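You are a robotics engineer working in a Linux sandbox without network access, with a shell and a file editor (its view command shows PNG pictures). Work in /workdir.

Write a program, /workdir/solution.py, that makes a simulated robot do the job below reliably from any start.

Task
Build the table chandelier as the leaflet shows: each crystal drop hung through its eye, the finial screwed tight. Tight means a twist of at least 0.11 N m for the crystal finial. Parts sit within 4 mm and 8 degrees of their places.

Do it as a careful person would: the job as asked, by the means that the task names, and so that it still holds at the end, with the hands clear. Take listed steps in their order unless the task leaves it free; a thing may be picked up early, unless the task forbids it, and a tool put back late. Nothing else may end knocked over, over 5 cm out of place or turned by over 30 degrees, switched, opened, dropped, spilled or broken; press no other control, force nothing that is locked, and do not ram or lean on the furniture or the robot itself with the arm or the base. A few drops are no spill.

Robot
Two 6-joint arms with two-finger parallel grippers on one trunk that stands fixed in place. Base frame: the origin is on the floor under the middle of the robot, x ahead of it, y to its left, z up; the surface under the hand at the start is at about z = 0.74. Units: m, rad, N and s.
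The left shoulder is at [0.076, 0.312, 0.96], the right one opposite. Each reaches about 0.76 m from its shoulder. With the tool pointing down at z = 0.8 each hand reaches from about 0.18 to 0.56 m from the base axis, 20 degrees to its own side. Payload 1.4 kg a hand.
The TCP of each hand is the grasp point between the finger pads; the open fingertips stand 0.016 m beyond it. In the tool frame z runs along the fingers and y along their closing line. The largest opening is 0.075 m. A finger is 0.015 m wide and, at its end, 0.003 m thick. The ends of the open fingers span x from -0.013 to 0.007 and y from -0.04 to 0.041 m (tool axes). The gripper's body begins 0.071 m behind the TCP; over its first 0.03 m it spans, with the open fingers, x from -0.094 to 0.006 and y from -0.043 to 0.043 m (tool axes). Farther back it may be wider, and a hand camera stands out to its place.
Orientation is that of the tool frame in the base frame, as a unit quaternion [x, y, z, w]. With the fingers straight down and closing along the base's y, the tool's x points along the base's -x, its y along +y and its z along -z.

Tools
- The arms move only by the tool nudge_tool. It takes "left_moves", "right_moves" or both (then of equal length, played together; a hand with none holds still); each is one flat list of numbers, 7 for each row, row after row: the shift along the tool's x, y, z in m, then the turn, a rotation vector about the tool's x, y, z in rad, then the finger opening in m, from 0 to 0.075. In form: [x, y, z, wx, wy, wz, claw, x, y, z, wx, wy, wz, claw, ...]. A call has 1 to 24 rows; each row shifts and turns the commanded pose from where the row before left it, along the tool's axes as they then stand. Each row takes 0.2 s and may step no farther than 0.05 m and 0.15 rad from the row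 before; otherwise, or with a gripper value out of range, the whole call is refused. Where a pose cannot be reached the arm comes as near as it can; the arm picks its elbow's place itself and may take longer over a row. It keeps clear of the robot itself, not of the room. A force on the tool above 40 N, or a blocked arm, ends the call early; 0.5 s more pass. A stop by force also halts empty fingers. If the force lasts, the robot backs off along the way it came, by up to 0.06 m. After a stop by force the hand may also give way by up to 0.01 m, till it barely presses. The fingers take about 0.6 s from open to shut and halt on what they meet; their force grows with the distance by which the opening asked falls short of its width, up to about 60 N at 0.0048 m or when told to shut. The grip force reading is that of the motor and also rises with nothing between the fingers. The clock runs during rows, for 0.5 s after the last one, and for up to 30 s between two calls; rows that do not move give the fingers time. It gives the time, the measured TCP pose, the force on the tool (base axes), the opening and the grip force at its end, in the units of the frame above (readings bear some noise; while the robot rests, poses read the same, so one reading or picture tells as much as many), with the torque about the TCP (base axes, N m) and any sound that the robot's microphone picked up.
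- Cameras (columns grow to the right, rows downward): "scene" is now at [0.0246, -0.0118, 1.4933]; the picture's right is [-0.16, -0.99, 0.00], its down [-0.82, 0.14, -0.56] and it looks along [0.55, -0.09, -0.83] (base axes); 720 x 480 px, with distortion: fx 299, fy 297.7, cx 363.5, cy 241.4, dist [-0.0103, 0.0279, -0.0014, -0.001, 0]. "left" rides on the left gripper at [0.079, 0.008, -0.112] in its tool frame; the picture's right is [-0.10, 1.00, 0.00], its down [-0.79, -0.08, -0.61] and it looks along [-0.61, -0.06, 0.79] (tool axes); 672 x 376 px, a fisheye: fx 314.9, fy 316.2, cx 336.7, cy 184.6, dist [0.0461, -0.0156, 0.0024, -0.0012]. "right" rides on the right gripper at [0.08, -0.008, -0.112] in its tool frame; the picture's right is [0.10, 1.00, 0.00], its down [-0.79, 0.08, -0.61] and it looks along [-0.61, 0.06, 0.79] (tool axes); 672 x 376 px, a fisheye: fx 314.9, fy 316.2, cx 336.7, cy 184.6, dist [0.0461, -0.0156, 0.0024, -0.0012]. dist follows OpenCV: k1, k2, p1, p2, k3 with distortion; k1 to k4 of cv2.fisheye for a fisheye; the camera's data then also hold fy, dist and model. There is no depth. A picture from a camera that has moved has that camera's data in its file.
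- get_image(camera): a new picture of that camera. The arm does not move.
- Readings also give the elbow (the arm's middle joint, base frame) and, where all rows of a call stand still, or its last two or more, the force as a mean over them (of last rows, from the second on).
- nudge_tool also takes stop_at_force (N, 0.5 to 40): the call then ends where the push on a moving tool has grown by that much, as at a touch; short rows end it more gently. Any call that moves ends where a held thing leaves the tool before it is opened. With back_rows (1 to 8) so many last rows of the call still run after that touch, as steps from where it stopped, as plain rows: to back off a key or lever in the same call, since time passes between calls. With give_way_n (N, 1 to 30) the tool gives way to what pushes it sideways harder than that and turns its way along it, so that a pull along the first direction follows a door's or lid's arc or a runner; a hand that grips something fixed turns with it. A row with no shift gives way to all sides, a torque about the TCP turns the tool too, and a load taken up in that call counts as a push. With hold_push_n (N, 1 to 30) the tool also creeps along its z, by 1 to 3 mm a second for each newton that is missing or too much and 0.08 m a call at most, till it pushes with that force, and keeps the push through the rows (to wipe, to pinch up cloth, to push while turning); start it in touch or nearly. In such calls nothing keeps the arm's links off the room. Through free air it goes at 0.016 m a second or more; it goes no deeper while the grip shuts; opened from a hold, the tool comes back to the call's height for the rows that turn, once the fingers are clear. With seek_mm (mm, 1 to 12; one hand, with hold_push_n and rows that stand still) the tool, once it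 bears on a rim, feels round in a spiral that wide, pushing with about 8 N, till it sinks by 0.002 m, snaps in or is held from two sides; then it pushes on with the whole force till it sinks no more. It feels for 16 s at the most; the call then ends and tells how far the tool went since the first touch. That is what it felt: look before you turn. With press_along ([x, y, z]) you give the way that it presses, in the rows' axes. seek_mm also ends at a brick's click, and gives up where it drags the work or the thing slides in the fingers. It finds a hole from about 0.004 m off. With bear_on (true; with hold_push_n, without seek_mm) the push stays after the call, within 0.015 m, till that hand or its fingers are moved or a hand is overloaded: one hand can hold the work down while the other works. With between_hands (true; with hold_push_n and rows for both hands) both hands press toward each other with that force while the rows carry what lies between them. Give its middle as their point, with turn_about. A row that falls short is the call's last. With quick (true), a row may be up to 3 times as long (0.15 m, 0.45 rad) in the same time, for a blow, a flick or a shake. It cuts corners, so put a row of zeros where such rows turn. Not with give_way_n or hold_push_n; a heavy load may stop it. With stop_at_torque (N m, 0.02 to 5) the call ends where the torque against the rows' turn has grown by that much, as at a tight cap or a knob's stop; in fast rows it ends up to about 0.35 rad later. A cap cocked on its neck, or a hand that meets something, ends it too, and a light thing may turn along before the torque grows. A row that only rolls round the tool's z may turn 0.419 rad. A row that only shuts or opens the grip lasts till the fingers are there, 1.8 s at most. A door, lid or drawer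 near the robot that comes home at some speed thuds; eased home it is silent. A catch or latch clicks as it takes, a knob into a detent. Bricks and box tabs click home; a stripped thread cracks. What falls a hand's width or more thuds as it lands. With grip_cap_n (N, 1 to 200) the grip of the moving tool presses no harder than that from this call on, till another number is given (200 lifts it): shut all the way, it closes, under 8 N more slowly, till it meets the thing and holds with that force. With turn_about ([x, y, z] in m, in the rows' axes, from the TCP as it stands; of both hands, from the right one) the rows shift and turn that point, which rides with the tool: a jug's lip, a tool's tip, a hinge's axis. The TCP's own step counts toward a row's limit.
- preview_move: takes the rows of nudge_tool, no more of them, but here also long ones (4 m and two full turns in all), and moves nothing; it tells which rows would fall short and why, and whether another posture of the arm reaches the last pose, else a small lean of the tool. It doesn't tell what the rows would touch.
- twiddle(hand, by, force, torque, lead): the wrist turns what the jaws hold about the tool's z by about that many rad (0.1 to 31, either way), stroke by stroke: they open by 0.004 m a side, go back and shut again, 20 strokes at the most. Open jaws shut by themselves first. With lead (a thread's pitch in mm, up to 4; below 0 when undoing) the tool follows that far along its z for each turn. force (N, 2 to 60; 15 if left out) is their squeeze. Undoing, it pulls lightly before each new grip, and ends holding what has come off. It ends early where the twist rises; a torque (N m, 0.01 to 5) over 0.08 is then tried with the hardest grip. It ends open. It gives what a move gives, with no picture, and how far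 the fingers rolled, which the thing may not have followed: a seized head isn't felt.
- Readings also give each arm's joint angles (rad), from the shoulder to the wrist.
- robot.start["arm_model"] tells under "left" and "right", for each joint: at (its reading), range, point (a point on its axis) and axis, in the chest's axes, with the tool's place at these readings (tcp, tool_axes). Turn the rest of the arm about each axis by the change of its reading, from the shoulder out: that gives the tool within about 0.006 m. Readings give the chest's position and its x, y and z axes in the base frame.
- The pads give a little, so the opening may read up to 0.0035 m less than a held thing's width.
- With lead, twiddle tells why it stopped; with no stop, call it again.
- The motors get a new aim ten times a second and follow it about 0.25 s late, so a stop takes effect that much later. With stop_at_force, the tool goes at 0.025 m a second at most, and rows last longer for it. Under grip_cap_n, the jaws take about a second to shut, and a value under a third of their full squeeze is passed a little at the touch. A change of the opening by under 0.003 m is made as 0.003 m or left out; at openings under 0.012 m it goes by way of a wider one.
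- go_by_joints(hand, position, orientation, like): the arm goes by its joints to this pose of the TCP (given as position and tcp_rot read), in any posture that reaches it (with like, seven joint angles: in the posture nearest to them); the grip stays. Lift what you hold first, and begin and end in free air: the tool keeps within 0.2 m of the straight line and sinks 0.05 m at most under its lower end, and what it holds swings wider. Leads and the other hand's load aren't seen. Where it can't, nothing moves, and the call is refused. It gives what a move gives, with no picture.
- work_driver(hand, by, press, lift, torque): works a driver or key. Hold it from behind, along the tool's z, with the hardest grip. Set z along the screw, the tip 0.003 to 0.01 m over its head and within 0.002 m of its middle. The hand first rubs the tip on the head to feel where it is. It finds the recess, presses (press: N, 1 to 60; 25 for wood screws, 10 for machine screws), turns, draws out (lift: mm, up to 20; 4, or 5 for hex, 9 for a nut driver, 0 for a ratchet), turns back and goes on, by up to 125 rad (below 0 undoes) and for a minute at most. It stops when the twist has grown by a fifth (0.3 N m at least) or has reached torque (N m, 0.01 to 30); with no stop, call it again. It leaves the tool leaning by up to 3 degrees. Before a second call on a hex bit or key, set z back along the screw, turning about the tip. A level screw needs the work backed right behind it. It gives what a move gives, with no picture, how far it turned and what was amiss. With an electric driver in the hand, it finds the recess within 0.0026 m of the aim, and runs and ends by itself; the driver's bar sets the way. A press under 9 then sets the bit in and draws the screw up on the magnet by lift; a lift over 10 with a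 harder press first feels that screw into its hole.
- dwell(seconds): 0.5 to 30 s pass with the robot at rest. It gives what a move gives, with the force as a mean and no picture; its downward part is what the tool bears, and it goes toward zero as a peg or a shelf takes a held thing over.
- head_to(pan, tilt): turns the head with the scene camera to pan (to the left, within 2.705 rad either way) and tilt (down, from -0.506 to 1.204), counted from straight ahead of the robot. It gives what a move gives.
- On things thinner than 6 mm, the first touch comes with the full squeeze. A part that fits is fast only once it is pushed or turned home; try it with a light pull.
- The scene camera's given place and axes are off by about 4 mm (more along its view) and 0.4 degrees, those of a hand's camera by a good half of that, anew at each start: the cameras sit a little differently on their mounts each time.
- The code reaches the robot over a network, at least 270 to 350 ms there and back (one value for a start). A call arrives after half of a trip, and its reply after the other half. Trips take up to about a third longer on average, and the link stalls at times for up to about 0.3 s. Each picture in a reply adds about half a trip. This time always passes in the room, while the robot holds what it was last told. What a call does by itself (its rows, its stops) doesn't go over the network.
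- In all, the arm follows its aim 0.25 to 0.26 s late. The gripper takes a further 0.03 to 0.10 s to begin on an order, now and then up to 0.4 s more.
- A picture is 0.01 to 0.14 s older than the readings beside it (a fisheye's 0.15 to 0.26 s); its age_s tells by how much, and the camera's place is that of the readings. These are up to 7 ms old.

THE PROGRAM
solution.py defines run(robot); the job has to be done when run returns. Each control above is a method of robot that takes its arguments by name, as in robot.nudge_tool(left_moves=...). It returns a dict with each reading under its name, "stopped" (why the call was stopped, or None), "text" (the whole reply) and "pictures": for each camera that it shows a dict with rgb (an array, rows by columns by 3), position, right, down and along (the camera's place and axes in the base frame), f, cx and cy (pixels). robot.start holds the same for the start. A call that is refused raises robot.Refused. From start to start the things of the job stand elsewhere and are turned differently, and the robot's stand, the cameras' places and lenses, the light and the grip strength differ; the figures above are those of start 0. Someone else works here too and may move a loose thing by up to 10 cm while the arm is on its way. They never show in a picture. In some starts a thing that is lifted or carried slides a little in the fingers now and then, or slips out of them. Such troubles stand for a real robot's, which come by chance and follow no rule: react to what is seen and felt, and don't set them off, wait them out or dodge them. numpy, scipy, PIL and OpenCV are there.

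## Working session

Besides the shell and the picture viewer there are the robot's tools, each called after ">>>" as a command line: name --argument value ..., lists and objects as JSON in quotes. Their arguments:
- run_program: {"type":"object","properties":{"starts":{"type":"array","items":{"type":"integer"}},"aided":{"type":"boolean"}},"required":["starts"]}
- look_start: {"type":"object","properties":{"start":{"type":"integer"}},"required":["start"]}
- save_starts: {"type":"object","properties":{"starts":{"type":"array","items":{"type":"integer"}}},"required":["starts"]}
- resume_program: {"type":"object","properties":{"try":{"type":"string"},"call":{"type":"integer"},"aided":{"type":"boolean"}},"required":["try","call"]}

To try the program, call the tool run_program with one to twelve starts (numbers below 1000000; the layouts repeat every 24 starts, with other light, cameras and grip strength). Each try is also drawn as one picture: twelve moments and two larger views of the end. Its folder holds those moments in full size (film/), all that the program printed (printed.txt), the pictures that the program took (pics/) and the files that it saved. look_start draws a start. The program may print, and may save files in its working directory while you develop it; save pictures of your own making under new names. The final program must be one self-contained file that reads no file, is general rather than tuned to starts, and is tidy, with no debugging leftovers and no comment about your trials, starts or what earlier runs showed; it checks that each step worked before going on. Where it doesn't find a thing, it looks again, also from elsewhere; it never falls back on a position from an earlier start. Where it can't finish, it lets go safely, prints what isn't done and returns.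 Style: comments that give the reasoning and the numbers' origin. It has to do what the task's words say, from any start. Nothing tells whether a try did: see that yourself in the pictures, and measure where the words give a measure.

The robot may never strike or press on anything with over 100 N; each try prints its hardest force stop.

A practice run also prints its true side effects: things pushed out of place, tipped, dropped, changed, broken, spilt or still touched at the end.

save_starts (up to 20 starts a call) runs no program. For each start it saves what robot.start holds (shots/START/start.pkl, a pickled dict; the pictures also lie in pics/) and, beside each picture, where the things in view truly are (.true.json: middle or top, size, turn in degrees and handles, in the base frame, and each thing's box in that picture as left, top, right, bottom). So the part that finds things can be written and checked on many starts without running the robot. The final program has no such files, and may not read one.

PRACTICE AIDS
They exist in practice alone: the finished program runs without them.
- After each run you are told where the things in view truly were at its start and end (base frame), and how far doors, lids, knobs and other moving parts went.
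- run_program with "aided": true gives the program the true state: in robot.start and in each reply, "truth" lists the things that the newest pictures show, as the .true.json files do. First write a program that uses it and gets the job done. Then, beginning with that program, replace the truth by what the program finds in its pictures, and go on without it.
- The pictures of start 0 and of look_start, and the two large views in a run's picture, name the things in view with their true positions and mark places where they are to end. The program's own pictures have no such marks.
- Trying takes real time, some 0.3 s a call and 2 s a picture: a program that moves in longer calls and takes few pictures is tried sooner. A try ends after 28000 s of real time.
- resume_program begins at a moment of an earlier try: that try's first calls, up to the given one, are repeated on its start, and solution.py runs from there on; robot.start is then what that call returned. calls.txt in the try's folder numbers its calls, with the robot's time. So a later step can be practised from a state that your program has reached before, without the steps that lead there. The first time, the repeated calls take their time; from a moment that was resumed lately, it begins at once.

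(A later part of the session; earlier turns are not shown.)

```bash
cd /workdir && cat src/50_hand.py src/60_workshop.py
```

```text
# ---------------------------------------------------------------------------
# Moving an arm. Its joints are soft and stick, so each is led by as much as its
# friction holds it back, and the readings at the end of each move teach how
# much that is.
# ---------------------------------------------------------------------------

class Trouble(Exception):
    """A step did not go as planned."""


def surface(parts, spacing):
    """Points all over these parts, about `spacing` apart, their corners included."""
    corners, found = [], []
    for part in parts:
        points = carry(part.at, part.points)
        (corners if len(points) <= 8 else found).append(points)
        for a, b, c in points[ConvexHull(points).simplices]:
            steps = np.linspace(0, 1, int(2 * max(norm(b - a), norm(c - a)) / spacing) + 2)
            u, v = (w[np.add.outer(steps, steps) < 1.0001] for w in np.meshgrid(steps, steps))
            found.append(a + np.outer(u, b - a) + np.outer(v, c - a))
    found = np.vstack(found)
    return np.vstack([*corners, found[np.unique(np.floor(found / spacing), axis=0, return_index=True)[1]]])


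def eased(path, lengths, per_row):
    """Rows along a path of joint angles, starting and ending slowly, at most `per_row` of its length each."""
    along = np.r_[0, np.cumsum(lengths)]
    times = np.linspace(0, 1, max(2, int(np.ceil(1.5 * along[-1] / per_row))) + 1)
    return np.transpose([np.interp(along[-1] * times ** 2 * (3 - 2 * times), along, joint) for joint in path.T])


class Load:
    """What a hand holds: a thing and its riders, its pose in the tool's frame, and how it is held."""

    def __init__(self, things, parts, grip, hold):
        self.things, self.thing, self.parts, self.grip, self.hold = things, things[0], parts, grip, hold
        self.points = surface(parts, 6 * MM)


class Drive(Belief):
    """By how much each joint's command has to lead it, in rad: a bias, its friction
    in the way it goes, and the sag under a load. The first values were measured."""

    STIFFNESS = np.array([80, 80, 80, 10, 10, 10])      # N m a rad
    SAG = np.array([0, 0.5, 0.6, 0, 7, 0]) * 1e-3       # rad for each N m of the arm's own weight
    BINDING = np.array([0, 1.6, 1.1, 4, 0, 0]) * 1e-3   # rad more of friction for each N m that a joint bears

    def __init__(self, linkage):
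        super().__init__()
        self.linkage = linkage
        self.bias = self.add(np.full(6, 0.0015))
        self.friction = self.add(np.full(6, 0.0015), np.array([5.5, 8.5, 6.2, 8, 10, 8.5]) * 1e-3)
        self.weight = self.add([0.0])

    def bear(self, newtons):
        self.fade(self.weight, 0.0, [[(0.1 * newtons) ** 2]])
        self.values[self.weight] = newtons

    def jacobian(self, q):
        T, points, axes = self.linkage.forward(q)
        return np.c_[np.cross(axes, T[:3, 3] - points), axes].T

    def scatter(self, q):
        """Each move misses by 0.7 mm at the tool and 0.0015 rad in each joint. These are the joints' shares of it."""
        return np.c_[0.7 * MM * np.linalg.inv(self.jacobian(q))[:, :3], 0.0015 * np.eye(6)]

    def slopes(self, q, way):
        return np.c_[np.eye(6), np.diag(way), self.jacobian(q)[2] / self.STIFFNESS]

    def lead(self, q, way):
        own, slopes = self.linkage.weight_torques(q), self.slopes(q, way)
        borne = own + self.values[self.weight] * slopes[:, -1] * self.STIFFNESS
        return slopes @ self.values - self.SAG * own + self.BINDING * np.abs(borne) * way

    def learn(self, q, way, short, moved, last_step):
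        """A joint that stayed put tells something only if it was led enough to move; one that came in fast, little."""
        self.fade(self.bias, 1.0, 0.0002 ** 2 * np.eye(6))
        before, deviations = self.values.copy(), np.hypot(norm(self.scatter(q)), 0.1 * last_step)
        for k, slopes in enumerate(self.slopes(q, way)):
            if way[k] and (moved[k] or short[k] * way[k] > 0):
                self.measure(slopes, np.clip(short[k], -0.02, 0.02) - slopes @ (self.values - before), deviations[k])


class Hand(ArmModel):
    OPEN = 0.075
    ROWS = 24               # at most, in one call
    LAG = np.array([0, 0, 0, 0.7, 0.7, 0.6])     # rows by which the wrist's joints trail the others
    FINGER_POINTS = surface(gripper_parts(0, 1)[-3:], 6 * MM)
    BODY_POINTS = surface(gripper_parts(0, 1)[:2] + CAMERA_PARTS, 12 * MM)

    def __init__(self, name, robot, belief):
        super().__init__(name, robot.start, belief)
        self.robot, self.load, self.drive = robot, None, Drive(self.linkage)
        self.reply = robot.start
        self.command = self.read_pose()
        self.claw = self.OPEN

    @property
    def opening(self):
        return self.reply[self.name + "_gripper_width"]

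    @property
    def true_q(self):
        return self.q + self.errors(self.q, self.last_way)

    @property
    def held(self):
        """The pose of its load."""
        return self.tool @ self.load.grip

    def read_pose(self):
        return pose(self.reply[self.name + "_position"], Rotation.from_quat(self.reply[self.name + "_tcp_rot"]).as_matrix())

    def read(self, reply, by_way_of=()):
        """Take in a reply. The readings planned on the way tell which way each joint last went."""
        self.reply = reply
        q = self.linkage.angles(reply[self.name + "_joint angles"])
        for k, planned in enumerate(by_way_of):
            self.moved_to(planned + (q - by_way_of[-1]) * k / len(by_way_of))
        self.moved_to(q)

    def anchor(self):
        """Rows are steps from the commanded pose, which no reading tells. Where it
        is in doubt, it is set anew to where the hand stands."""
        self.command = self.read_pose()
        self.read(self.robot.go_by_joints(hand=self.name, position=self.command[:3, 3].tolist(),
                                          orientation=Rotation.from_matrix(self.command[:3, :3]).as_quat().tolist(),
                                          like=self.reply[self.name + "_joint angles"]))

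    def send(self, commands, by_way_of=(), **options):
        """Command these poses, one a row. The robot rounds rows to four decimals, so the same is done here."""
        rows = []
        for T in commands:
            before, change = self.command, change_between(self.command, T)
            count = int(max(norm(change[:3]) / 0.048, norm(change[3:]) / 0.145)) + 1
            for k in range(1, count + 1):
                step = change_between(np.eye(4), inverse(self.command) @ changed(before, change * k / count)).round(4)
                self.command = self.command @ changed(np.eye(4), step)
                rows.append([*step, self.claw])
        for first in range(0, len(rows), self.ROWS):
            moves = np.ravel(rows[first:first + self.ROWS]).tolist()
            reply = self.robot.nudge_tool(**{self.name + "_moves": moves}, **options)
            if reply["stopped"]:
                self.read(reply)
                self.drive.bear(0)
                self.anchor()
                raise Trouble(f"the {self.name} arm was stopped: {reply['stopped']}")
        self.read(reply, by_way_of)

    def follow(self, path, learn=True):
        """Go through these true joint angles, one a row, the first being the present ones."""
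        path, start = np.vstack([path, path[-1], path[-1]]), self.q
        lash, way, readings, commands = self.last_way, np.zeros(6), [], []
        idle = np.ptp(path, axis=0) < self.STEP
        for before, q, after in zip(np.vstack([path[0], path]), path, path[1:]):
            # The slack is taken up a row ahead, and a joint that stops stays led the way it went.
            step = np.where(idle, 0, after - q)
            way = np.where(np.abs(step) > 5e-5, np.sign(step), way)
            lash = np.where(way == 0, lash, way)
            readings.append(np.where(idle, self.q, q - self.errors(q, lash)))
            commands.append(readings[-1] + self.drive.lead(q, way) + self.LAG * (after - before) / 2)
        # The last row lets up, so that nothing creeps on while a picture is taken.
        commands += [commands[-1], readings[-1] + self.drive.lead(path[-1], 0 * way)]
        self.send([self.linkage.forward(q)[0] for q in commands], readings)
        if learn:
            self.drive.learn(self.q, way, readings[-1] - self.q, np.abs(self.q - start) > 0.002, path[-3] - path[-4])

    def rest(self):
        """Stop pressing on anything: aim at where the hand stands."""
        self.send([self.linkage.forward(self.q + self.drive.lead(self.q, np.zeros(6)))[0]])

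    def lengths(self, path):
        """Of a path's steps, as the way of the tool plus 0.2 m for each rad that it turns."""
        poses = [self.linkage.forward(q)[0] for q in path]
        changes = np.array([change_between(a, b) for a, b in zip(poses, poses[1:])])
        return np.hypot(norm(changes[:, :3]), 0.2 * norm(changes[:, 3:])) + 1e-9

    def run(self, path, speed, learn=True):
        """Along a dense path of true joint angles, at up to `speed` m a second."""
        lengths = self.lengths(path)
        # A way too long for one call is gone in pieces that each start and end slowly.
        pieces = int(1.5 * lengths.sum() / (0.2 * speed) / (self.ROWS - 6)) + 1
        ends = np.searchsorted(np.cumsum(lengths), np.arange(1, pieces) * lengths.sum() / pieces) + 1
        for first, last in zip([0, *ends], [*ends, len(lengths)]):
            self.follow(eased(path[first:last + 1], lengths[first:last], 0.2 * speed), learn)

    def line(self, start, end):
        """True joint angles along the straight way between two tool poses, or None if out of reach."""
        change = change_between(start, end)
        count = int(max(norm(change[:3]) / (8 * MM), norm(change[3:]) / 0.05)) + 2
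        solved = [self.solve(changed(start, change * share)) for share in np.linspace(0, 1, count)]
        if min(room for _, room in solved[1:]) > 0.02:
            return np.array([q for q, _ in solved])

    def slide(self, T, speed=0.06, learn=True):
        """Go straight to a true pose."""
        path = self.line(self.tool, T)
        if path is None:
            raise Trouble(f"a pose is out of the {self.name} arm's reach")
        self.run(path, speed, learn)

    def miss(self, T, point):
        """The shift that takes a point of the tool to where it would be at pose T, and
        the turn that is missing, as the shift which it causes 25 mm away."""
        tool = self.tool
        return np.r_[carry(T, point) - carry(tool, point), 0.025 * change_between(tool, T)[3:]]

    def off(self, T, point=(0, 0, 0)):
        return norm(self.miss(T, point))

    def settle(self, T, within=0.8 * MM, point=(0, 0, 0), upright=1.0, tries=6):
        """Correct what a move has missed. Each joint that moves adds its own scatter, so only
        those are moved that are worth it. `upright` is how much an error in height counts."""
        weights = np.array([1, 1, upright, 1, 1, 1])
        for _ in range(tries):
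            miss = weights * self.miss(T, point)
            if norm(miss) <= within:
                return
            if norm(miss) > 6 * MM:
                self.slide(T)
                continue
            tool, points, axes = self.frames()
            effects = weights * np.c_[np.cross(axes, carry(tool, point) - points), 0.025 * axes]
            options, scatter = [], self.drive.scatter(self.q)
            for chosen in np.array(list(product((0, 1), repeat=6))[1:]):
                some = chosen[:, None] * effects
                steps = np.linalg.solve(some @ some.T + 1e-4 * np.eye(6), some @ miss)
                options.append((norm(miss - steps @ some) ** 2 + np.sum((some.T @ scatter) ** 2), steps))
            self.follow([self.true_q, self.true_q + min(options, key=lambda option: option[0])[1]])

    def set_claw(self, opening, force=None):
        self.claw = opening
        self.send([self.command] * (3 if force else 1), **({"grip_cap_n": force} if force else {}))

    def hull(self, opening, with_load=True):
        """Points on the gripper and its load in the tool's frame, and how much room each needs beyond the rest."""
        finger = self.FINGER_POINTS + opening / 2 * Y
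        points = [finger, finger * [1, -1, 1], self.BODY_POINTS * [1, self.side, 1]]
        if self.load and with_load:
            points.append(carry(self.load.grip, self.load.points))
        extra = [np.clip(-0.08 * some[:, 2] - 1 * MM, 0, 8 * MM) * (k < 3) for k, some in enumerate(points)]
        return np.vstack(points), np.concatenate(extra)

    def links(self):
        """The whole arm as an obstacle to the other one: parts in the base frame."""
        T, points, _ = self.frames()
        parts = [part.moved(T) for part in gripper_parts(self.opening, self.side) + CAMERA_PARTS]
        return parts + [block("dark", mm(-45, 45), mm(-45, 45), (-0.03, norm(b - a) + 0.03), pose(a, turn_between(Z, b - a)))
                        for a, b in zip(points[1:4], points[2:5])]


# ---------------------------------------------------------------------------
# The workshop: the things, looking at them, and ways that keep clear of them.
# ---------------------------------------------------------------------------

GOOD_SHARE = 0.6        # right fits bear out 0.7 of an outline or more, wrong ones little over half at best
WIDE_BERTH = 30 * MM    # more clearance than this is worth no detour


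def on_table(shift, yaw):
    """The doubt about a thing that stands on something level (mm, degrees)."""
    return spread((shift, shift, 0.3), (0.05, 0.05, yaw))


def turned_doubt(doubt, R):
    both = np.kron(np.eye(2), R)
    return both @ doubt @ both.T


class Workshop:
    def __init__(self, robot):
        self.robot, self.belief = robot, Belief()
        self.left, self.right = Hand("left", robot, self.belief), Hand("right", robot, self.belief)
        self.things = []
        self.foot = self.add("foot", foot_parts(yaw_known=False), 0)
        self.large_star = self.add("large star", star_parts([*EYES["pink"], *EYES["clear"]]), np.pi / 2)
        self.small_star = self.add("small star", star_parts(EYES["purple"]), np.pi / 2)
        self.spacer = self.add("spacer", spacer_parts(), 0)
        self.finial = self.add("finial", finial_parts(), 0)
        self.drops = {colour: [self.add(colour + " drop", drop_parts(colour), 0) for _ in RACK_HOLES] for colour in RACK_ROWS}
        self.rack = self.add("rack", rack_parts())
        self.mat = self.add("mat", mat_parts(), np.pi)
        self.leaflet = self.add("leaflet", leaflet_parts())
        self.table_edge = None

    def add(self, name, parts, *symmetry):
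        self.things.append(Thing(name, parts, self.belief, *symmetry))
        return self.things[-1]

    def other(self, hand):
        return self.left if hand is self.right else self.right

    def placed(self, but=()):
        held = [thing for hand in (self.left, self.right) if hand.load for thing in hand.load.things]
        return [thing for thing in self.things if thing.guess is not None and thing not in (*but, *held)]

    def riders(self, base):
        direct = [thing for thing in self.things if thing.base is base]
        return direct + [rider for thing in direct for rider in self.riders(thing)]

    def whole(self, thing):
        """Its parts and those of its riders, in its frame."""
        return thing.parts + [part.moved(inverse(thing.pose) @ rider.pose)
                              for rider in self.riders(thing) for part in rider.parts]

    def shake(self, thing, doubt):
        thing.shake(doubt, self.riders(thing))

    def relocate(self, thing, T, doubt):
        """It is now at T, and its riders have gone with it."""
        motion = T @ inverse(thing.pose)
        riders = [(rider, motion @ rider.pose) for rider in self.riders(thing)]
        thing.put(T, doubt)
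        for rider, where in riders:
            rider.put(where, spread(0.5, 0.7), rider.base)

    # Looking with a hand's camera.

    def snap(self, hand):
        return Picture(self.robot.get_image(camera=hand.name)["pictures"][hand.name], hand.camera)

    def look(self, hand, *things):
        """Take a picture, improve the belief with these things, and return it and those that were seen."""
        picture = self.snap(hand)
        picture.hide(gripper_parts(hand.opening, hand.side), hand.tool)
        return picture, [thing for thing in things if self.sight(hand, picture, thing)]

    def sight(self, hand, picture, thing):
        # The rack's wood is plain; it is the beads in it that show its place well.
        group = [thing, *self.riders(thing)] if thing is self.rack else [thing]
        others = [(other.parts, other.pose) for other in self.placed(group) if other not in (self.mat, self.leaflet)]
        if hand.load:
            others.append((hand.load.parts, hand.tool @ hand.load.grip))
        picture.camera = hand.camera
        sighting = Sighting(hand, thing)
        fit = locate(picture, self.whole(thing) if len(group) > 1 else thing.parts, sighting.expected, sighting.doubt, others)
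        if fit.share < GOOD_SHARE or fit.count < max(10, 0.15 * len(fit.outline.points)):
            return False
        sighting.take_in(fit)
        picture.camera = hand.camera
        return True

    def see_fingers(self, hand):
        """The fingers' own outline tells how the camera sits on the gripper."""
        sighting = Sighting(hand, None)
        fit = locate(self.snap(hand), gripper_parts(hand.opening, hand.side), sighting.expected, sighting.doubt)
        if fit.share >= GOOD_SHARE:
            sighting.take_in(fit)

    def viewpoints(self, hand, target, distance, yaw, pitch):
        """Tool poses that show a point in the free part of the picture beyond the
        fingertips, those nearest to the wish first. Yaw counts from the arm's own direction."""
        way = target - hand.linkage.base
        options = []
        for far, side, lean in product((0, -0.03, 0.03, -0.06, 0.06, 0.1), range(-90, 91, 15), range(-15, 61, 15)):
            R = attitude(np.arctan2(way[1], way[0]) + side * DEG, lean * DEG)
            T = pose(target - R @ ((distance + far) * unit([-0.4, 0, 1]) + hand.mount[:3, 3]), R)
            options.append((np.hypot(side - yaw, 2 * (lean - pitch)) + 500 * abs(far), T))
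        return [T for _, T in sorted(options, key=lambda option: option[0])]

    def go_to_view(self, hand, target, distance=0.22, yaw=0, pitch=15):
        for T in self.viewpoints(hand, target, distance, yaw, pitch):
            if self.leeway(hand, [T]) >= WIDE_BERTH:
                return self.travel(hand, T)
        raise Trouble(f"the {hand.name} hand finds no place to look from")

    # Looking with the scene camera.

    def overview(self):
        for hand in (self.left, self.right):
            self.park(hand)
        self.robot.head_to(pan=-0.1, tilt=0.95)
        return Picture(self.robot.get_image(camera="scene")["pictures"]["scene"])

    @staticmethod
    def scan(picture, parts, height, yaws, xs=(0.3, 0.78), ys=(-0.62, 0.58)):
        """The best fit of a thing that stands anywhere in this part of the table. It is
        gone through in tiles, as a thing's outline changes with the side it is seen from."""
        finds, step = [], 7 * MM
        for y in np.arange(ys[0] + 0.15, ys[1], 0.3):
            poses = [standing((np.mean(xs), y, height), yaw) for yaw in yaws]
            finds += search(picture, parts, poses, grid((np.ptp(xs) / 2, 0.155), step), step, keep=2)
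        fits = [Fit(picture, parts, T, on_table(10, 6)) for _, T in sorted(finds, key=lambda find: -find[0])[:4]]
        return max(fits, key=lambda fit: fit.count * fit.share)

    @staticmethod
    def front_edge(picture, y, nearest_thing):
        """The x of the table's front edge near y: the sharpest change in a strip that ends before the things."""
        xs = np.arange(0.17, nearest_thing, 2 * MM)
        points = np.stack(np.meshgrid(xs, y + np.linspace(-0.06, 0.06, 13), [TABLE]), -1)[:, :, 0]
        values = sample(picture.measures[ANY], picture.project(points))
        changes = np.median(norm(values[:, 4:] - values[:, :-4]), axis=0)
        return xs[2:-2][np.flatnonzero(changes > min(0.25, 0.7 * changes.max()))[-1]]

    # Keeping clear.

    def clearances(self, hand, path, opening=None, ignore=(), with_load=True):
        """For each posture, the least gap to the table, the things and the other arm, up to a wide berth."""
        points, extra = hand.hull(hand.opening if opening is None else opening, with_load)
        stand, along = hand.stand, np.linspace(2, 4, 9)
        cloud = []
        for q in path:
            T, joints, _ = hand.linkage.forward(q)
            forearm = np.transpose([np.interp(along, range(6), column) for column in joints.T])
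            cloud.append(carry(stand, np.vstack([carry(T, points), forearm])))
        cloud, extra = np.vstack(cloud), np.tile(np.r_[extra, np.full(len(along), 45 * MM)], len(path))
        gaps = cloud[:, 2] - TABLE
        obstacles = [(thing.parts, thing.pose) for thing in self.placed(ignore)] + [(self.other(hand).links(), np.eye(4))]
        for parts, T in obstacles:
            corners = carry(T, np.vstack([carry(part.at, part.points) for part in parts]))
            low, high = corners.min(0), corners.max(0)
            near = np.arange(len(cloud))
            for axis in (2, 1, 0):
                near = near[np.abs(cloud[near, axis] - (low + high)[axis] / 2) < (high - low)[axis] / 2 + WIDE_BERTH + extra[near]]
            if len(near):
                local = carry(inverse(T), cloud[near])
                gaps[near] = np.min([gaps[near], *(part.distance(local) for part in parts)], axis=0)
        return np.minimum((gaps - extra).reshape(len(path), -1).min(1), WIDE_BERTH)

    def leeway(self, hand, poses, *how, **more):
        """The least clearance over these tool poses; far below 0 if one is out of easy reach."""
        solved = [hand.solve(T) for T in poses]
        if min(room for _, room in solved) < 0.08:
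            return -1.0
        return self.clearances(hand, [q for q, _ in solved], *how, **more).min()

    def raised(self, hand, q, by):
        """A posture with the tool higher up, and drawn in as far as the reach needs."""
        T = hand.stand @ hand.linkage.forward(q)[0]
        inward = unit((hand.linkage.base - T[:3, 3]) * [1, 1, 0])
        for back in np.arange(0, 0.2, 0.02):
            higher, room = hand.solve(shifted(T, by * Z + back * inward))
            if room > 0.08:
                return higher
        return q

    def route(self, hand, goal):
        """A path by the joints, which cannot leave the reach: straight, or rising at either end
        or both, whichever is shortest when coming near anything counts as a long way round."""
        start, best, least = hand.true_q, None, np.inf
        tightest = min(self.clearances(hand, [start, goal]).min() - 1 * MM, 8 * MM)
        for up, down in sorted(product((0, 0.04, 0.09, 0.16, 0.24), repeat=2), key=sum):
            corners = np.array([start, self.raised(hand, start, up), self.raised(hand, goal, down), goal])
            path = np.vstack([np.linspace(a, b, int(np.abs(b - a).max() / 0.04) + 1, endpoint=False)
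                              for a, b in zip(corners, corners[1:])] + [goal])
            lengths = hand.lengths(path)
            if lengths.sum() < least:
                gaps = self.clearances(hand, path)
                cost = lengths @ (1 + 30 * (1 - gaps[1:] / WIDE_BERTH) ** 2)
                if gaps.min() >= tightest and cost < least:
                    best, least = path, cost
        return best

    def travel(self, hand, T, speed=0.25):
        goal, room = hand.solve(T)
        path = self.route(hand, goal) if room > 0.02 else None
        if path is None:
            raise Trouble(f"the {hand.name} hand finds no free way")
        hand.run(path, speed)

    def park(self, hand):
        """High up at its own side, where it hides nothing from the scene camera."""
        T = pose((0.22, 0.53 * hand.side, 1.0), attitude(45 * DEG * hand.side, 0))
        if hand.off(T) > 0.02:
            self.travel(hand, T)
```

```bash
cd /workdir && cat src/70_job.py; for f in dev/debug.py dev/x4.py dev/lib.py dev/v.py dev/lg.sh dev/build.sh dev/sub.py; do echo "#### $f"; cat $f; done
```

```text
# ---------------------------------------------------------------------------
# The job.
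# ---------------------------------------------------------------------------

def stem_width(picture, foot):
    """The direction from which a picture shows the square stem, and how wide it looks
    at those heights where nothing yellow stands behind it; None if there are too few."""
    way = picture.eye - foot[:3, 3]
    across = np.arange(-11, 11, 0.1) * MM
    heights = np.linspace(COLLAR_TOP + 10 * MM, STEM_SHOULDER - 4 * MM, 40)
    pixels = picture.project(foot[:3, 3] + heights[:, None, None] * Z + across[:, None] * unit(np.cross(Z, way)))
    lines = sample(picture.measures[YELLOW], pixels)
    beside = np.maximum(lines[:, :25].max(1), lines[:, -25:].max(1))
    lines = lines[picture.look_up(picture.clear, pixels).all(1) & (beside < 0.45 * np.median(lines[:, 85:135], axis=1))]
    if len(lines) < 4:
        return None
    slope = np.gradient(cv2.GaussianBlur(np.median(lines, axis=0), (0, 0), 5).ravel())
    half = len(across) // 2
    return np.arctan2(way[1], way[0]), across[half + slope[half:].argmin()] - across[slope[:half].argmax()]


class Hold:
    """How a thing is gripped: the point of it that comes between the pads, how far that lies beyond the TCP
    along the fingers, its width, the room left on either side before closing, the squeeze and its weight in N."""

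    def __init__(self, height, beyond, width, margin, force, weight):
        self.height, self.beyond, self.width, self.force, self.weight = height, beyond, width, force, weight
        self.opening = width + 2 * margin

    def grip(self, pitch):
        return pose(self.height * Z, attitude(0, pitch)) @ pose(-self.beyond * Z)


STEM_HOLD = Hold(0.145, 3 * MM, STEM_SIDE, 8 * MM, 50, 7.2)
LARGE_STAR_HOLD = Hold(14 * MM, 10 * MM, 2 * HUB_RADIUS, 7 * MM, 35, 0.95)
SMALL_STAR_HOLD = Hold(14 * MM, 10 * MM, 2 * HUB_RADIUS, 7 * MM, 35, 0.5)
SPACER_HOLD = Hold(30 * MM, 3 * MM, 2 * SPACER_RADIUS, 7 * MM, 15, 0.5)
BEAD_HOLD = Hold(0, 11 * MM, 2 * BEAD_RADIUS, 6 * MM, 12, 0.15)


class Job(Workshop):
    # Distance, yaw and pitch of views unlike enough to tell an arm's errors apart.
    FIRST_VIEWS = [(0.3, 0, 15), (0.24, 60, 15), (0.24, 30, 45), (0.24, -30, 45), (0.24, -60, 15), (0.2, 0, -15)]

    def survey(self):
        for hand in (self.left, self.right):
            hand.anchor()
        picture = self.overview()
        hung = [(drop, pose(rack_place(colour, k))) for colour in RACK_ROWS for k, drop in enumerate(self.drops[colour])]
        filled_rack = self.rack.parts + [part.moved(T) for drop, T in hung for part in drop.parts]
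        facing = np.arange(-48, 49, 6) * DEG
        for thing, parts, height, yaws in (
                (self.mat, self.mat.parts, TABLE, facing), (self.rack, filled_rack, TABLE, facing),
                (self.foot, self.foot.parts, TABLE, [0]),
                (self.large_star, self.large_star.parts, MAT_TOP, np.arange(0, 90, 10) * DEG),
                (self.small_star, self.small_star.parts, MAT_TOP, np.arange(0, 90, 15) * DEG)):
            fit = self.scan(picture, parts, height, yaws)
            thing.put(fit.pose, on_table(7, 3 if thing.symmetry else 0.01))
            if thing is self.large_star:
                picture.hide(parts, fit.pose)
        for drop, T in hung:
            drop.put(self.rack.pose @ T, spread((0.6, 0.6, 0.2), 0.3), self.rack)
        self.spacer.put(standing(carry(self.mat.pose, mm(-35, -70, 10))), on_table(5, 0.01))
        fit = self.scan(picture, self.leaflet.parts, TABLE, np.arange(-28, 29, 4) * DEG, xs=(0.58, 0.9))
        self.leaflet.put(fit.pose, on_table(7, 3))
        nearest = min(carry(thing.pose, thing.parts[0].points)[:, 0].min() for thing in (self.mat, self.rack, self.foot))
        self.table_edge = self.front_edge(picture, self.foot.place[1], max(nearest, self.foot.place[0] - 0.16) - 15 * MM)

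    def calibrate(self, hand, target, things):
        for k, view in enumerate(self.FIRST_VIEWS):
            self.go_to_view(hand, target, *view)
            if k < 2:
                self.see_fingers(hand)
            if things[0] not in self.look(hand, *things)[1] and k == 0:
                raise Trouble(f"the {things[0].name} is not where it was seen")

    def measure_stem(self, hand):
        """A square looks the wider the more it is turned, so its width from several sides gives its yaw."""
        widths = []
        for yaw in (30, 15, 0, -15, -30, -45):
            self.go_to_view(hand, self.foot.place + 0.12 * Z, 0.19, yaw, 45)
            picture, seen = self.look(hand, self.foot)
            if not seen:
                raise Trouble("the foot is not where it was seen")
            widths.append(stem_width(picture, self.foot.pose))
        sides, widths = np.transpose([width for width in widths if width])
        yaws = np.arange(0, 90, 0.5) * DEG
        misses = widths - STEM_SIDE * (np.abs(np.cos(sides - yaws[:, None])) + np.abs(np.sin(sides - yaws[:, None])))
        # Blur widens all of them alike, by a little.
        yaw = yaws[np.argmin(np.abs(misses - np.clip(np.median(misses, 1), -0.3 * MM, 0.3 * MM)[:, None]).sum(1))]
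        self.foot.guess = pose(self.foot.guess[:3, 3], turn(yaw * Z))
        self.foot.shake(spread(0, (0, 0, 2)))
        self.foot.parts, self.foot.symmetry = foot_parts(), np.pi / 2
        return sides, widths, yaw

    def expect(self, hand, thing, *more):
        if thing not in self.look(hand, *more, thing)[1]:
            raise Trouble(f"the {thing.name} is not where it was seen")

    # Taking and placing.

    def ease(self, hand, poses, opening, ignore):
        """1 if these tool poses are well within reach and 10 mm clear of everything; 0 or less if they won't do."""
        solved = [hand.solve(T) for T in poses]
        room = min(room for _, room in solved) - 0.06
        if room < 0:
            return room - 1
        return min(1, room / 0.25, self.clearances(hand, [q for q, _ in solved], opening, ignore, False).min() / (10 * MM))

    def best_heading(self, hand, T, grip, rise, opening, ignore, yaws=None):
        """Of the turns about the vertical by `yaws`, the one that serves best for a grip on a thing at T and for
        the way straight up from there, and how well it does. The arm's own direction is preferred."""
        way = T[:3, 3] - hand.linkage.base
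        ahead = np.arctan2(way[1], way[0]) - heading_of(T @ grip)[0]
        best = -np.inf, T
        for yaw in sorted(ahead + np.arange(-90, 91, 10) * DEG if yaws is None else yaws, key=lambda yaw: abs(wrap(yaw - ahead))):
            turned, awkward = T @ standing((0, 0, 0), yaw), 0.15 * abs(wrap(yaw - ahead))
            if 1 - awkward > best[0]:
                poses = [shifted(turned @ grip, share * rise * Z) for share in (0.1, 0.4, 1)]
                best = max(best, (self.ease(hand, poses, opening, ignore) - awkward, turned), key=lambda option: option[0])
        return best

    def take(self, hand, thing, grip, hold, approach, beside=()):
        """`grip` is the tool's pose in the thing's frame, `approach` the way from there to where the hand waits first."""
        hand.set_claw(hold.opening)
        self.travel(hand, shifted(thing.pose @ grip, approach))
        self.expect(hand, thing, *beside)
        hand.settle(shifted(thing.pose @ grip, approach), 2.5 * MM)
        hand.slide(thing.pose @ grip)
        self.look(hand, thing)
        hand.settle(thing.pose @ grip, 1 * MM)
        hand.set_claw(0, hold.force)
        if not -4 * MM < hand.opening - hold.width < 2.5 * MM:
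            raise Trouble(f"the fingers missed the {thing.name}")
        # The fingers centre it between them; along them it stays where it was.
        off = (inverse(hand.tool) @ thing.pose @ grip)[:3, 3]
        hand.load = Load([thing, *self.riders(thing)], self.whole(thing), pose(off * [1, 0, 1]) @ inverse(grip), hold)
        hand.drive.bear(hold.weight)

    def see_load(self, hand, picture):
        """Measure how the load sits in the fingers. Their pads fix its place between them and two of its turns."""
        load, R = hand.load, hand.tool[:3, :3]
        others = [(other.parts, other.pose) for other in self.placed((self.mat, self.leaflet))]
        fit = locate(picture, load.parts, hand.held, turned_doubt(spread((1, 0.5, 1), (1, 2, 1)), R), others)
        if fit.share >= GOOD_SHARE:
            load.grip = inverse(hand.tool) @ fit.pose
        return fit.share >= GOOD_SHARE

    def let_go(self, hand, away):
        hand.drive.bear(0)
        hand.rest()
        hand.set_claw(hand.load.hold.opening)
        hand.load = None
        hand.slide(shifted(hand.tool, away))

    def fit_on(self, hand, base, seat, tip, depths, guides):
        """Bring the load over its seat, given in the base's frame, and lower it. `tip` is the point of it
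        that has to find the way in, and `depths` the heights over the seat at which it is lined up and checked."""
        def goal(height):
            return shifted(base.pose @ seat @ inverse(hand.load.grip), height * Z)

        def line_up(height, within):
            picture, seen = self.look(hand, *guides)
            if not seen:
                raise Trouble(f"the {guides[0].name} is not where it was seen")
            self.see_load(hand, picture)
            hand.settle(goal(height), within, carry(hand.load.grip, tip), upright=0.3)

        entrance, *further = depths
        self.travel(hand, goal(entrance + 25 * MM), 0.15)
        line_up(entrance + 8 * MM, 1.5 * MM)
        line_up(entrance + 4 * MM, 0.8 * MM)
        for height in further:
            hand.slide(goal(height), 0.04, learn=False)
            lag = (hand.tool - goal(height))[2, 3]
            note('  lag', height * 1e3, hand.miss(goal(height), carry(hand.load.grip, tip)) * 1e3)
            self.look(hand)
        hand.slide(goal(-2 * MM), 0.04, learn=False)
        note('  seat', hand.miss(goal(0), carry(hand.load.grip, tip)) * 1e3)
        if abs((hand.tool - goal(0))[2, 3]) > 3 * MM:
            raise Trouble(f"the {hand.load.thing.name} does not go down")
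        thing = hand.load.thing
        self.let_go(hand, 45 * MM * Z)
        thing.put(base.pose @ seat, spread((0.6, 0.6, 0.4), (0.7, 0.7, 3 if thing.symmetry else 0.01)), base)
        self.expect(hand, thing, *guides)

    def plan(self, hand, thing, hold, pitches, lift, base, seats, rise, headings=None):
        """The grip and the seat (in the base's frame) that serve best; the pitch is the same at both ends."""
        best = -np.inf, None, None
        for rank, pitch in enumerate(pitches):
            if best[0] > 0.9 - 0.03 * rank:
                break
            grip = hold.grip(pitch * DEG)
            if headings is None:
                pairs = [(self.best_heading(hand, thing.pose, grip, lift, hold.opening, [thing]),
                          self.best_heading(hand, base.pose @ seat, grip, rise, hold.opening, [thing])) for seat in seats]
            else:
                pairs = [(self.best_heading(hand, thing.pose, grip, lift, hold.opening, [thing], heading + np.arange(4) * np.pi / 2),
                          self.best_heading(hand, base.pose @ seat, grip, rise, hold.opening, [thing], heading + np.arange(4) * np.pi / 2))
                         for seat in seats for heading in headings]
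            for (here, start), (there, end) in pairs:
                turned = inverse(thing.pose) @ start
                best = max(best, (min(here, there) - 0.03 * rank, turned @ grip, inverse(base.pose) @ end @ inverse(turned)),
                           key=lambda option: option[0])
        note('plan', thing.name, best[0], np.array(heading_of(best[1])) / DEG)
        if best[0] < 0:
            raise Trouble(f"the {hand.name} hand cannot take the {thing.name} to its place")
        return best[1:]

    def stack(self, thing, hold, height, guides, headings=None):
        """Put a star or the spacer over the stem, so that its underside rests at this height."""
        hand, rise = self.right, STEM_TOP - height
        grip, seat = self.plan(hand, thing, hold, (20, 25, 15, 30, 35, 40, 45), 45 * MM, self.foot, [pose(height * Z)],
                               rise + 25 * MM, headings)
        self.take(hand, thing, grip, hold, 45 * MM * Z, [other for other in (self.large_star, self.small_star)
                                                         if other is not thing and other.base is None])
        hand.slide(shifted(hand.tool, 35 * MM * Z))
        self.see_load(hand, self.look(hand)[0])
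        self.fit_on(hand, self.foot, seat, (0, 0, 0), [rise, THREAD_START - height, STEM_SHOULDER - 8 * MM - height, 0], guides)

    def hang(self, colour, star):
        hand, reach = self.left, DROP_REACH[colour]
        drop = next(drop for drop in self.drops[colour] if drop.base is self.rack)
        seats = [pose(eye + (EYE_TOP + BEAD_RISE) * Z) for eye in EYES[colour]]
        seats = [seat for seat in seats if all(norm(carry(star.pose, seat[:3, 3]) - other.place) > 10 * MM for other in self.drops[colour])]
        depth = reach - BEAD_RISE
        grip, seat = self.plan(hand, drop, BEAD_HOLD, (20, 25, 15, 30, 10, 35, 40, 45), depth + 15 * MM, star, seats, depth + 25 * MM)
        self.take(hand, drop, grip, BEAD_HOLD, 35 * MM * Z, [self.rack])
        drop.base = None
        hand.slide(shifted(hand.tool, (depth + 15 * MM) * Z))
        self.see_load(hand, self.look(hand)[0])
        self.fit_on(hand, star, seat, -reach * Z, [depth, depth - 15 * MM, 0], [star, self.foot])

    def places_for_foot(self):
        """Free places on the table, those best in both arms' reach first."""
        places = grid((0.15, 0.25), 10 * MM) + [self.table_edge + 0.22, 0, TABLE]
        free = np.ones(len(places), bool)
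        for thing, room in ((self.mat, 0.072), (self.rack, 0.115)):
            free &= thing.parts[0].distance(carry(inverse(thing.pose), places)) > room
        places = places[free]
        strain = [norm((places - hand.linkage.base)[:, :2]) / reach for hand, reach in ((self.right, 0.42), (self.left, 0.48))]
        return places[np.argsort(np.max(strain, axis=0))]

    def move_foot(self, hand, goal):
        lift, start = 8 * MM * Z, self.foot.pose
        options = []
        for quarter, pitch in product(range(4), range(30, 71, 5)):
            grip = standing((0, 0, 0), quarter * np.pi / 2) @ STEM_HOLD.grip(pitch * DEG)
            back = -0.05 * (start @ grip)[:3, 2]
            room = min(hand.solve(T)[1] for T in (shifted(start @ grip, lift), shifted(start @ grip, back), goal @ grip))
            options.append((min(room, 0.4) - 0.004 * abs(pitch - 45), grip, back))
        _, grip, back = max(options, key=lambda option: option[0])
        self.take(hand, self.foot, grip, STEM_HOLD, back)
        hand.slide(shifted(start @ grip, lift), 0.01)
        hand.settle(shifted(start @ grip, lift), 2 * MM)
        self.look(hand)
        hand.slide(shifted(goal @ grip, lift))
        hand.settle(shifted(goal @ grip, lift), 2 * MM)
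        self.look(hand)
        hand.slide(shifted(goal @ grip, -2 * MM * Z), 0.01, learn=False)
        hand.drive.bear(0)
        hand.rest()
        T = hand.held
        self.relocate(self.foot, standing(np.r_[T[:2, 3], TABLE], yaw_of(T)), on_table(3, 1.5))
        self.let_go(hand, -0.05 * hand.tool[:3, 2])
        self.expect(hand, self.foot)
#### dev/debug.py

# ======================= dev only =======================
import sys,pickle,time,traceback,os
np.set_printoptions(linewidth=250,suppress=True,precision=1)
class Counting:
    def __init__(s,robot,n=0): s.r=robot; s.n=n; s.start=robot.start; s.Refused=robot.Refused; s.t=robot.start.get('t',0); s.truth=robot.start.get('truth'); s.pics=0; s.replies=[]
    def __getattr__(s,name):
        f=getattr(s.r,name)
        def g(**k):
            r=f(**k); s.n+=1; s.t=r.get('t',s.t)
            if r.get('truth'): s.truth=r['truth']
            if name=='get_image': s.pics+=1; s.last_pic='%03d_%s'%(s.n,k['camera'])
            else: s.replies.append((s.n,name,k,{a:b for a,b in r.items() if a not in('text','pictures','truth')}))
            extra=[l for l in r.get('text','').split('\n') if l and not l.startswith(('t:','left_','right_','chest','head','truth')) and 'joints allow' not in l]
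            if r.get('stopped') or (extra and name!='get_image'): note('  !',name,r.get('stopped'),' | '.join(extra)[:400])
            return r
        return g
ROB=None; JOB=None; CMDS=[]; FITS=[]
def note(*a): print('%4d %6.1f'%(ROB.n,ROB.t),*a,flush=True)
def wrap_(cls,name,after=None,before=None):
    f=getattr(cls,name)
    def g(s,*a,**k):
        b=before(s,*a,**k) if before else None
        r=f(s,*a,**k)
        if after: after(s,r,b,*a,**k)
        return r
    setattr(cls,name,g)
def _follow(s,r,b,path,*a,**k):
    T=s.stand@s.linkage.forward(path[-1])[0]; d=change_between(T,s.tool)
    CMDS.append((ROB.n,s.name,path,s.true_q,s.q.copy(),s.linkage.solve(s.command)[0],s.drive.values.copy(),getattr(s,'_used',0),s.load.thing.name if s.load else None,s.reply[s.name+'_wrist_force'],s.reply[s.name+'_torque']))
    note('  mv',s.name[0],len(path),'at',(T[:3,3]*1e3).round(),(np.array(heading_of(T))/DEG).round(),'err',d[:3]*1e3,d[3:]/DEG,'dq',((s.true_q-path[-1])*1e3).round(),'b',(s.drive.values[:6]*1e3).round(),'f',(s.drive.values[6:12]*1e3).round(),'w %.2f'%s.drive.values[12])
wrap_(Hand,'follow',_follow)
wrap_(Hand,'set_claw',lambda s,r,b,*a,**k:note('  claw',s.name[0],a,'->',s.opening,s.reply[s.name+'_gripper_force']))
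_locate=locate
def locate(picture,parts,expected,doubt,*a,**k):
    f=_locate(picture,parts,expected,doubt,*a,**k); d=change_between(expected,f.pose)
    fr=sys._getframe(1); name=getattr(fr.f_locals.get('thing'),'name',fr.f_code.co_name)
    note('  see',ROB.last_pic,name,'%.2f %d/%d'%(f.share,f.count,len(f.outline.points)),'sd',np.sqrt(np.diag(doubt))[:3]*1e3,'d',d[:3]*1e3,d[3:]/DEG)
    if len(f.outline.points): FITS.append((ROB.last_pic,name,f.share,picture.project(f.outline.at(f.pose)[0]).astype(np.float16),picture.project(f.outline.at(expected)[0]).astype(np.float16)))
    return f
def truth_of(name): return [t for t in (ROB.truth or []) if name in t['name']]
def checkpoint(job,tag):
    for o in (job,job.left,job.right): o.robot=None
    pickle.dump((job,ROB.n),open('ck_%s.pkl'%tag,'wb'))
    for o in (job,job.left,job.right): o.robot=ROB
    note('== checkpoint',tag)
class _U(pickle.Unpickler):
    def find_class(s,m,n): return globals()[n] if n in globals() and isinstance(globals()[n],type) and not m.startswith(('numpy','scipy')) else super().find_class(m,n)
def restore(path):
    global JOB
    job,n=_U(open(path,'rb')).load(); ROB.n=n
    for o in (job,job.left,job.right): o.robot=ROB
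    JOB=job; return job
def run(robot):
    global ROB
    import types
    m=sys.modules.setdefault(Job.__module__,types.ModuleType(Job.__module__))
    for k,v in list(globals().items()):
        if isinstance(v,type): setattr(m,k,v)
    sys.stdout=open('out.txt','w'); ROB=Counting(robot); t0=time.time(); end='ok'
    try: experiment(ROB)
    except Exception as e: traceback.print_exc(file=sys.stdout); end=repr(e)
    finally:
        pickle.dump(dict(cmds=CMDS,fits=FITS,replies=ROB.replies),open('dbg.pkl','wb')); sys.stdout.flush(); sys.stdout=sys.__stdout__
        print('END',end,'calls',ROB.n,'pics',ROB.pics,'t',ROB.t,'cpu %.0f'%time.process_time())
#### dev/x4.py
def tr(j,*names):
    for n in names: note('   truth',[(t['name'][:6],(np.array(t['centre'])*1e3).round().tolist(),t['yaw'],t['tilt']) for t in truth_of(n)])
def experiment(robot):
    j=Job(robot); j.survey(); note('edge',j.table_edge,[(t.name,(t.place*1e3).round()) for t in j.placed() if 'drop' not in t.name])
    j.calibrate(j.right,(j.large_star.place+j.small_star.place)/2,[j.large_star,j.small_star,j.mat,j.spacer,j.foot])
    s,w,y=j.measure_stem(j.right); note('stem',s/DEG,w*1e3,y/DEG); tr(j,'foot')
    checkpoint(j,'a')
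    P=j.places_for_foot(); note(P[:3]*1e3)
    j.move_foot(j.right,standing(P[0],yaw_of(j.foot.pose))); note(j.foot.place*1e3,yaw_of(j.foot.pose)/DEG); tr(j,'foot')
    checkpoint(j,'b')
    j.stack(j.large_star,LARGE_STAR_HOLD,COLLAR_TOP,[j.foot],np.arange(3)*30*DEG); tr(j,'foot','large')
    j.park(j.right)
    j.calibrate(j.left,j.rack.place+0.06*Z,[j.rack,j.foot,j.large_star])
    checkpoint(j,'c')
    for c in ('pink','clear'):
        for k in range(4): j.hang(c,j.large_star); tr(j,c); checkpoint(j,c+str(k))
    j.park(j.left)
    j.stack(j.spacer,SPACER_HOLD,COLLAR_TOP+HUB_HEIGHT,[j.large_star,j.foot]); tr(j,'spacer'); checkpoint(j,'d')
    j.stack(j.small_star,SMALL_STAR_HOLD,COLLAR_TOP+HUB_HEIGHT+SPACER_HEIGHT,[j.large_star,j.foot],np.arange(3)*30*DEG); tr(j,'small'); 
    j.park(j.right); checkpoint(j,'e')
    for k in range(4): j.hang('purple',j.small_star); tr(j,'purple'); checkpoint(j,'purple'+str(k))
    j.park(j.left); checkpoint(j,'f')
#### dev/lib.py
import glob,pickle,sys,time,json,os
if os.path.exists('/workdir/view/a.png'): os.remove('/workdir/view/a.png')
for f in sorted(glob.glob('/workdir/src/[0-8]*.py')): exec(compile(open(f).read(),f,'exec'))
np.set_printoptions(linewidth=200,suppress=True,precision=2)
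def load(run):
    L=pickle.load(open(f'/workdir/runs/{run}/log.pkl','rb')); out=[]; last=None; truth=None; hist=[]
    for name,k,r in L:
        if 'left_position' in r: last=r; hist.append(r)
        if name=='get_image':
            c=k['camera']
            if c=='scene' and truth is None: truth=r.get('truth')
            out.append(dict(cam=c,p=r['pictures'][c],r=last,truth=r.get('truth'),hist=hist)); hist=[]
    return L[0][2],out,truth
def draw(pic,items,box=None,scale=3,label='',gamma=0.7):
    """items: (outline, pose, colour)"""
    im=(255*(pic.rgb/255)**gamma).astype(np.uint8)[...,::-1]
    pts=[pic.project(o.at(T)[0]) if hasattr(o,'at') else pic.project(carry(T,o)) for o,T,c in items]
    H,W=im.shape[:2]
    if box is None:
        a=np.vstack(pts); a=a[(a[:,0]>0)&(a[:,0]<W)&(a[:,1]>0)&(a[:,1]<H)]
        box=(0,0,W,H) if not len(a) else (max(0,int(a[:,0].min())-15),max(0,int(a[:,1].min())-15),min(W,int(a[:,0].max())+15),min(H,int(a[:,1].max())+15))
    x0,y0,x1,y1=box
    if scale>20: scale=scale/max(x1-x0,y1-y0)
    im=cv2.resize(np.ascontiguousarray(im[y0:y1,x0:x1]),None,fx=scale,fy=scale,interpolation=cv2.INTER_CUBIC)
    for p,(o,T,c) in zip(pts,items):
        ok=pic.look_up(pic.clear,p)
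        for (u,v),k in zip((p-[x0,y0]+0.5)*scale-0.5,ok):
            cv2.circle(im,(int(u*8),int(v*8)),8,c if k else (128,128,128),-1,cv2.LINE_AA,3)
    if pic.fisheye: im=im[::-1,::-1].copy()
    cv2.putText(im,label,(4,16),0,0.5,(0,255,255),1)
    return im
def sheet(ims,cols,out='/workdir/view/a.png'):
    H=max(i.shape[0] for i in ims);W=max(i.shape[1] for i in ims)
    ims=[cv2.copyMakeBorder(i,0,H-i.shape[0],0,W-i.shape[1],0) for i in ims]
    while len(ims)%cols: ims.append(np.zeros_like(ims[0]))
    cv2.imwrite(out,np.vstack([np.hstack(ims[i:i+cols]) for i in range(0,len(ims),cols)]))
COL=[(200,0,0),(0,140,255),(0,160,0),(0,0,220),(180,0,180),(0,180,180),(90,90,90),(0,0,0)]
class Plot:
    def __init__(s,xr,yr,title='',size=(320,260),gx=10,gy=10):
        s.im=np.full((size[1],size[0],3),255,np.uint8); s.xr,s.yr,s.size=xr,yr,size
        for x in np.arange(np.ceil(xr[0]/gx)*gx,xr[1],gx): cv2.line(s.im,s.p(x,yr[0]),s.p(x,yr[1]),(120,)*3 if abs(x)<1e-9 else (225,)*3)
        for y in np.arange(np.ceil(yr[0]/gy)*gy,yr[1],gy): cv2.line(s.im,s.p(xr[0],y),s.p(xr[1],y),(120,)*3 if abs(y)<1e-9 else (225,)*3)
        cv2.rectangle(s.im,(0,0),(size[0]-1,size[1]-1),(0,0,0)); cv2.putText(s.im,title,(4,14),0,0.45,(0,0,0),1)
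    def p(s,x,y): return (int(np.clip((x-s.xr[0])/(s.xr[1]-s.xr[0]),0.005,0.995)*s.size[0]),int(np.clip((s.yr[1]-y)/(s.yr[1]-s.yr[0]),0.005,0.995)*s.size[1]))
    def dot(s,x,y,c=0,r=2): cv2.circle(s.im,s.p(x,y),r,COL[c%8],-1,cv2.LINE_AA)
    def line(s,xs,ys,c=0):
        for k in range(len(xs)-1): cv2.line(s.im,s.p(xs[k],ys[k]),s.p(xs[k+1],ys[k+1]),COL[c%8],1,cv2.LINE_AA)
#### dev/v.py
# v.py run n1 n2 ... [s=scale] [c=cols] [b=x0,y0,x1,y1 (upright)] [o=0 no overlay]
import sys,glob,pickle,cv2,numpy as np
import os
if os.path.exists('/workdir/view/a.png'): os.remove('/workdir/view/a.png')
run=sys.argv[1]; opt=dict(a.split('=') for a in sys.argv[2:] if '=' in a); ns=[int(a) for a in sys.argv[2:] if '=' not in a]
S=float(opt.get('s',1.5)); F=pickle.load(open(f'/workdir/runs/{run}/dbg.pkl','rb'))['fits']; ims=[]
files=[f for f in sorted(glob.glob(f'/workdir/runs/{run}/pics/*.png'),key=lambda f:int(f.split('/')[-1].split('_')[0])) if not f.split('/')[-1].startswith('000')]
calls=[int(l.split()[0]) for l in open(f'/workdir/runs/{run}/calls.txt') if 'get_image' in l]
idx=dict(zip(calls[::-1],files[::-1]))
for n in ns:
    f=[idx[n]] if n in idx else []
    if not f: print('no',n); continue
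    f=f[-1]; im=cv2.imread(f); im=(255*(im/255)**float(opt.get('g',0.75))).astype(np.uint8); H,W=im.shape[:2]; hand='scene' not in f
    if hand: im=im[::-1,::-1].copy()
    b=[int(x) for x in opt['b'].split(',')] if 'b' in opt else [0,0,W,H]
    im=cv2.resize(im[b[1]:b[3],b[0]:b[2]],None,fx=S,fy=S,interpolation=cv2.INTER_CUBIC)
    if opt.get('o','1')!='0':
        for name,thing,share,p,e in F:
            if int(name.split('_')[0])==n:
                p=p.astype(float); p=np.array([W-1,H-1])-p if hand else p
                for u,v in (p-b[:2]+0.5)*S-0.5: cv2.circle(im,(int(u*8),int(v*8)),6,(0,255,0) if share>0.6 else (0,0,255),-1,cv2.LINE_AA,3)
    cv2.putText(im,str(n),(4,16),0,0.6,(0,255,255),2); ims.append(im)
cols=int(opt.get('c',2)); H=max(i.shape[0] for i in ims);W=max(i.shape[1] for i in ims)
ims=[cv2.copyMakeBorder(i,0,H-i.shape[0],0,W-i.shape[1],0) for i in ims]
while len(ims)%cols: ims.append(np.zeros_like(ims[0]))
cv2.imwrite('/workdir/view/a.png',np.vstack([np.hstack(ims[i:i+cols]) for i in range(0,len(ims),cols)]))
#### dev/lg.sh
#!/bin/bash
# lg.sh run from to : compact log
awk -v a=$2 -v b=$3 '($1+0>=a && $1+0<=b) || ($1+0==0 && last>=a && last<=b) {print} {if($1+0>0) last=$1+0}' /workdir/runs/$1/out.txt | grep -v "joints allow" | sed -E "s/ +/ /g; s/\[ /[/g; s/\. / /g; s/\.\]/]/g; s/ \]/]/g; s/-0 /0 /g" | if [ -z "$4" ]; then sed -E "s/ dq .* w / w /"; else cat; fi | cut -c1-${W:-200}
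#### dev/build.sh
#!/bin/bash
# build.sh [experiment.py] : dev build with logging; no argument: the clean program
cd /workdir
if [ -z "$1" ]; then cat src/*.py > solution.py; else cat src/*.py dev/debug.py dev/$1 > solution.py; fi
python -m pyflakes solution.py 2>/dev/null | head; python -m py_compile solution.py
#### dev/sub.py
def sub(p,*pairs):
    s=open(p).read()
    for a,b in zip(pairs[::2],pairs[1::2]):
        assert s.count(a)==1,(p,a,s.count(a)); s=s.replace(a,b)
    open(p,'w').write(s)
def between(p,a,b,new):
    s=open(p).read(); i=s.index(a); j=s.index(b,i) if b else len(s); open(p,'w').write(s[:i]+new+s[j:])
```

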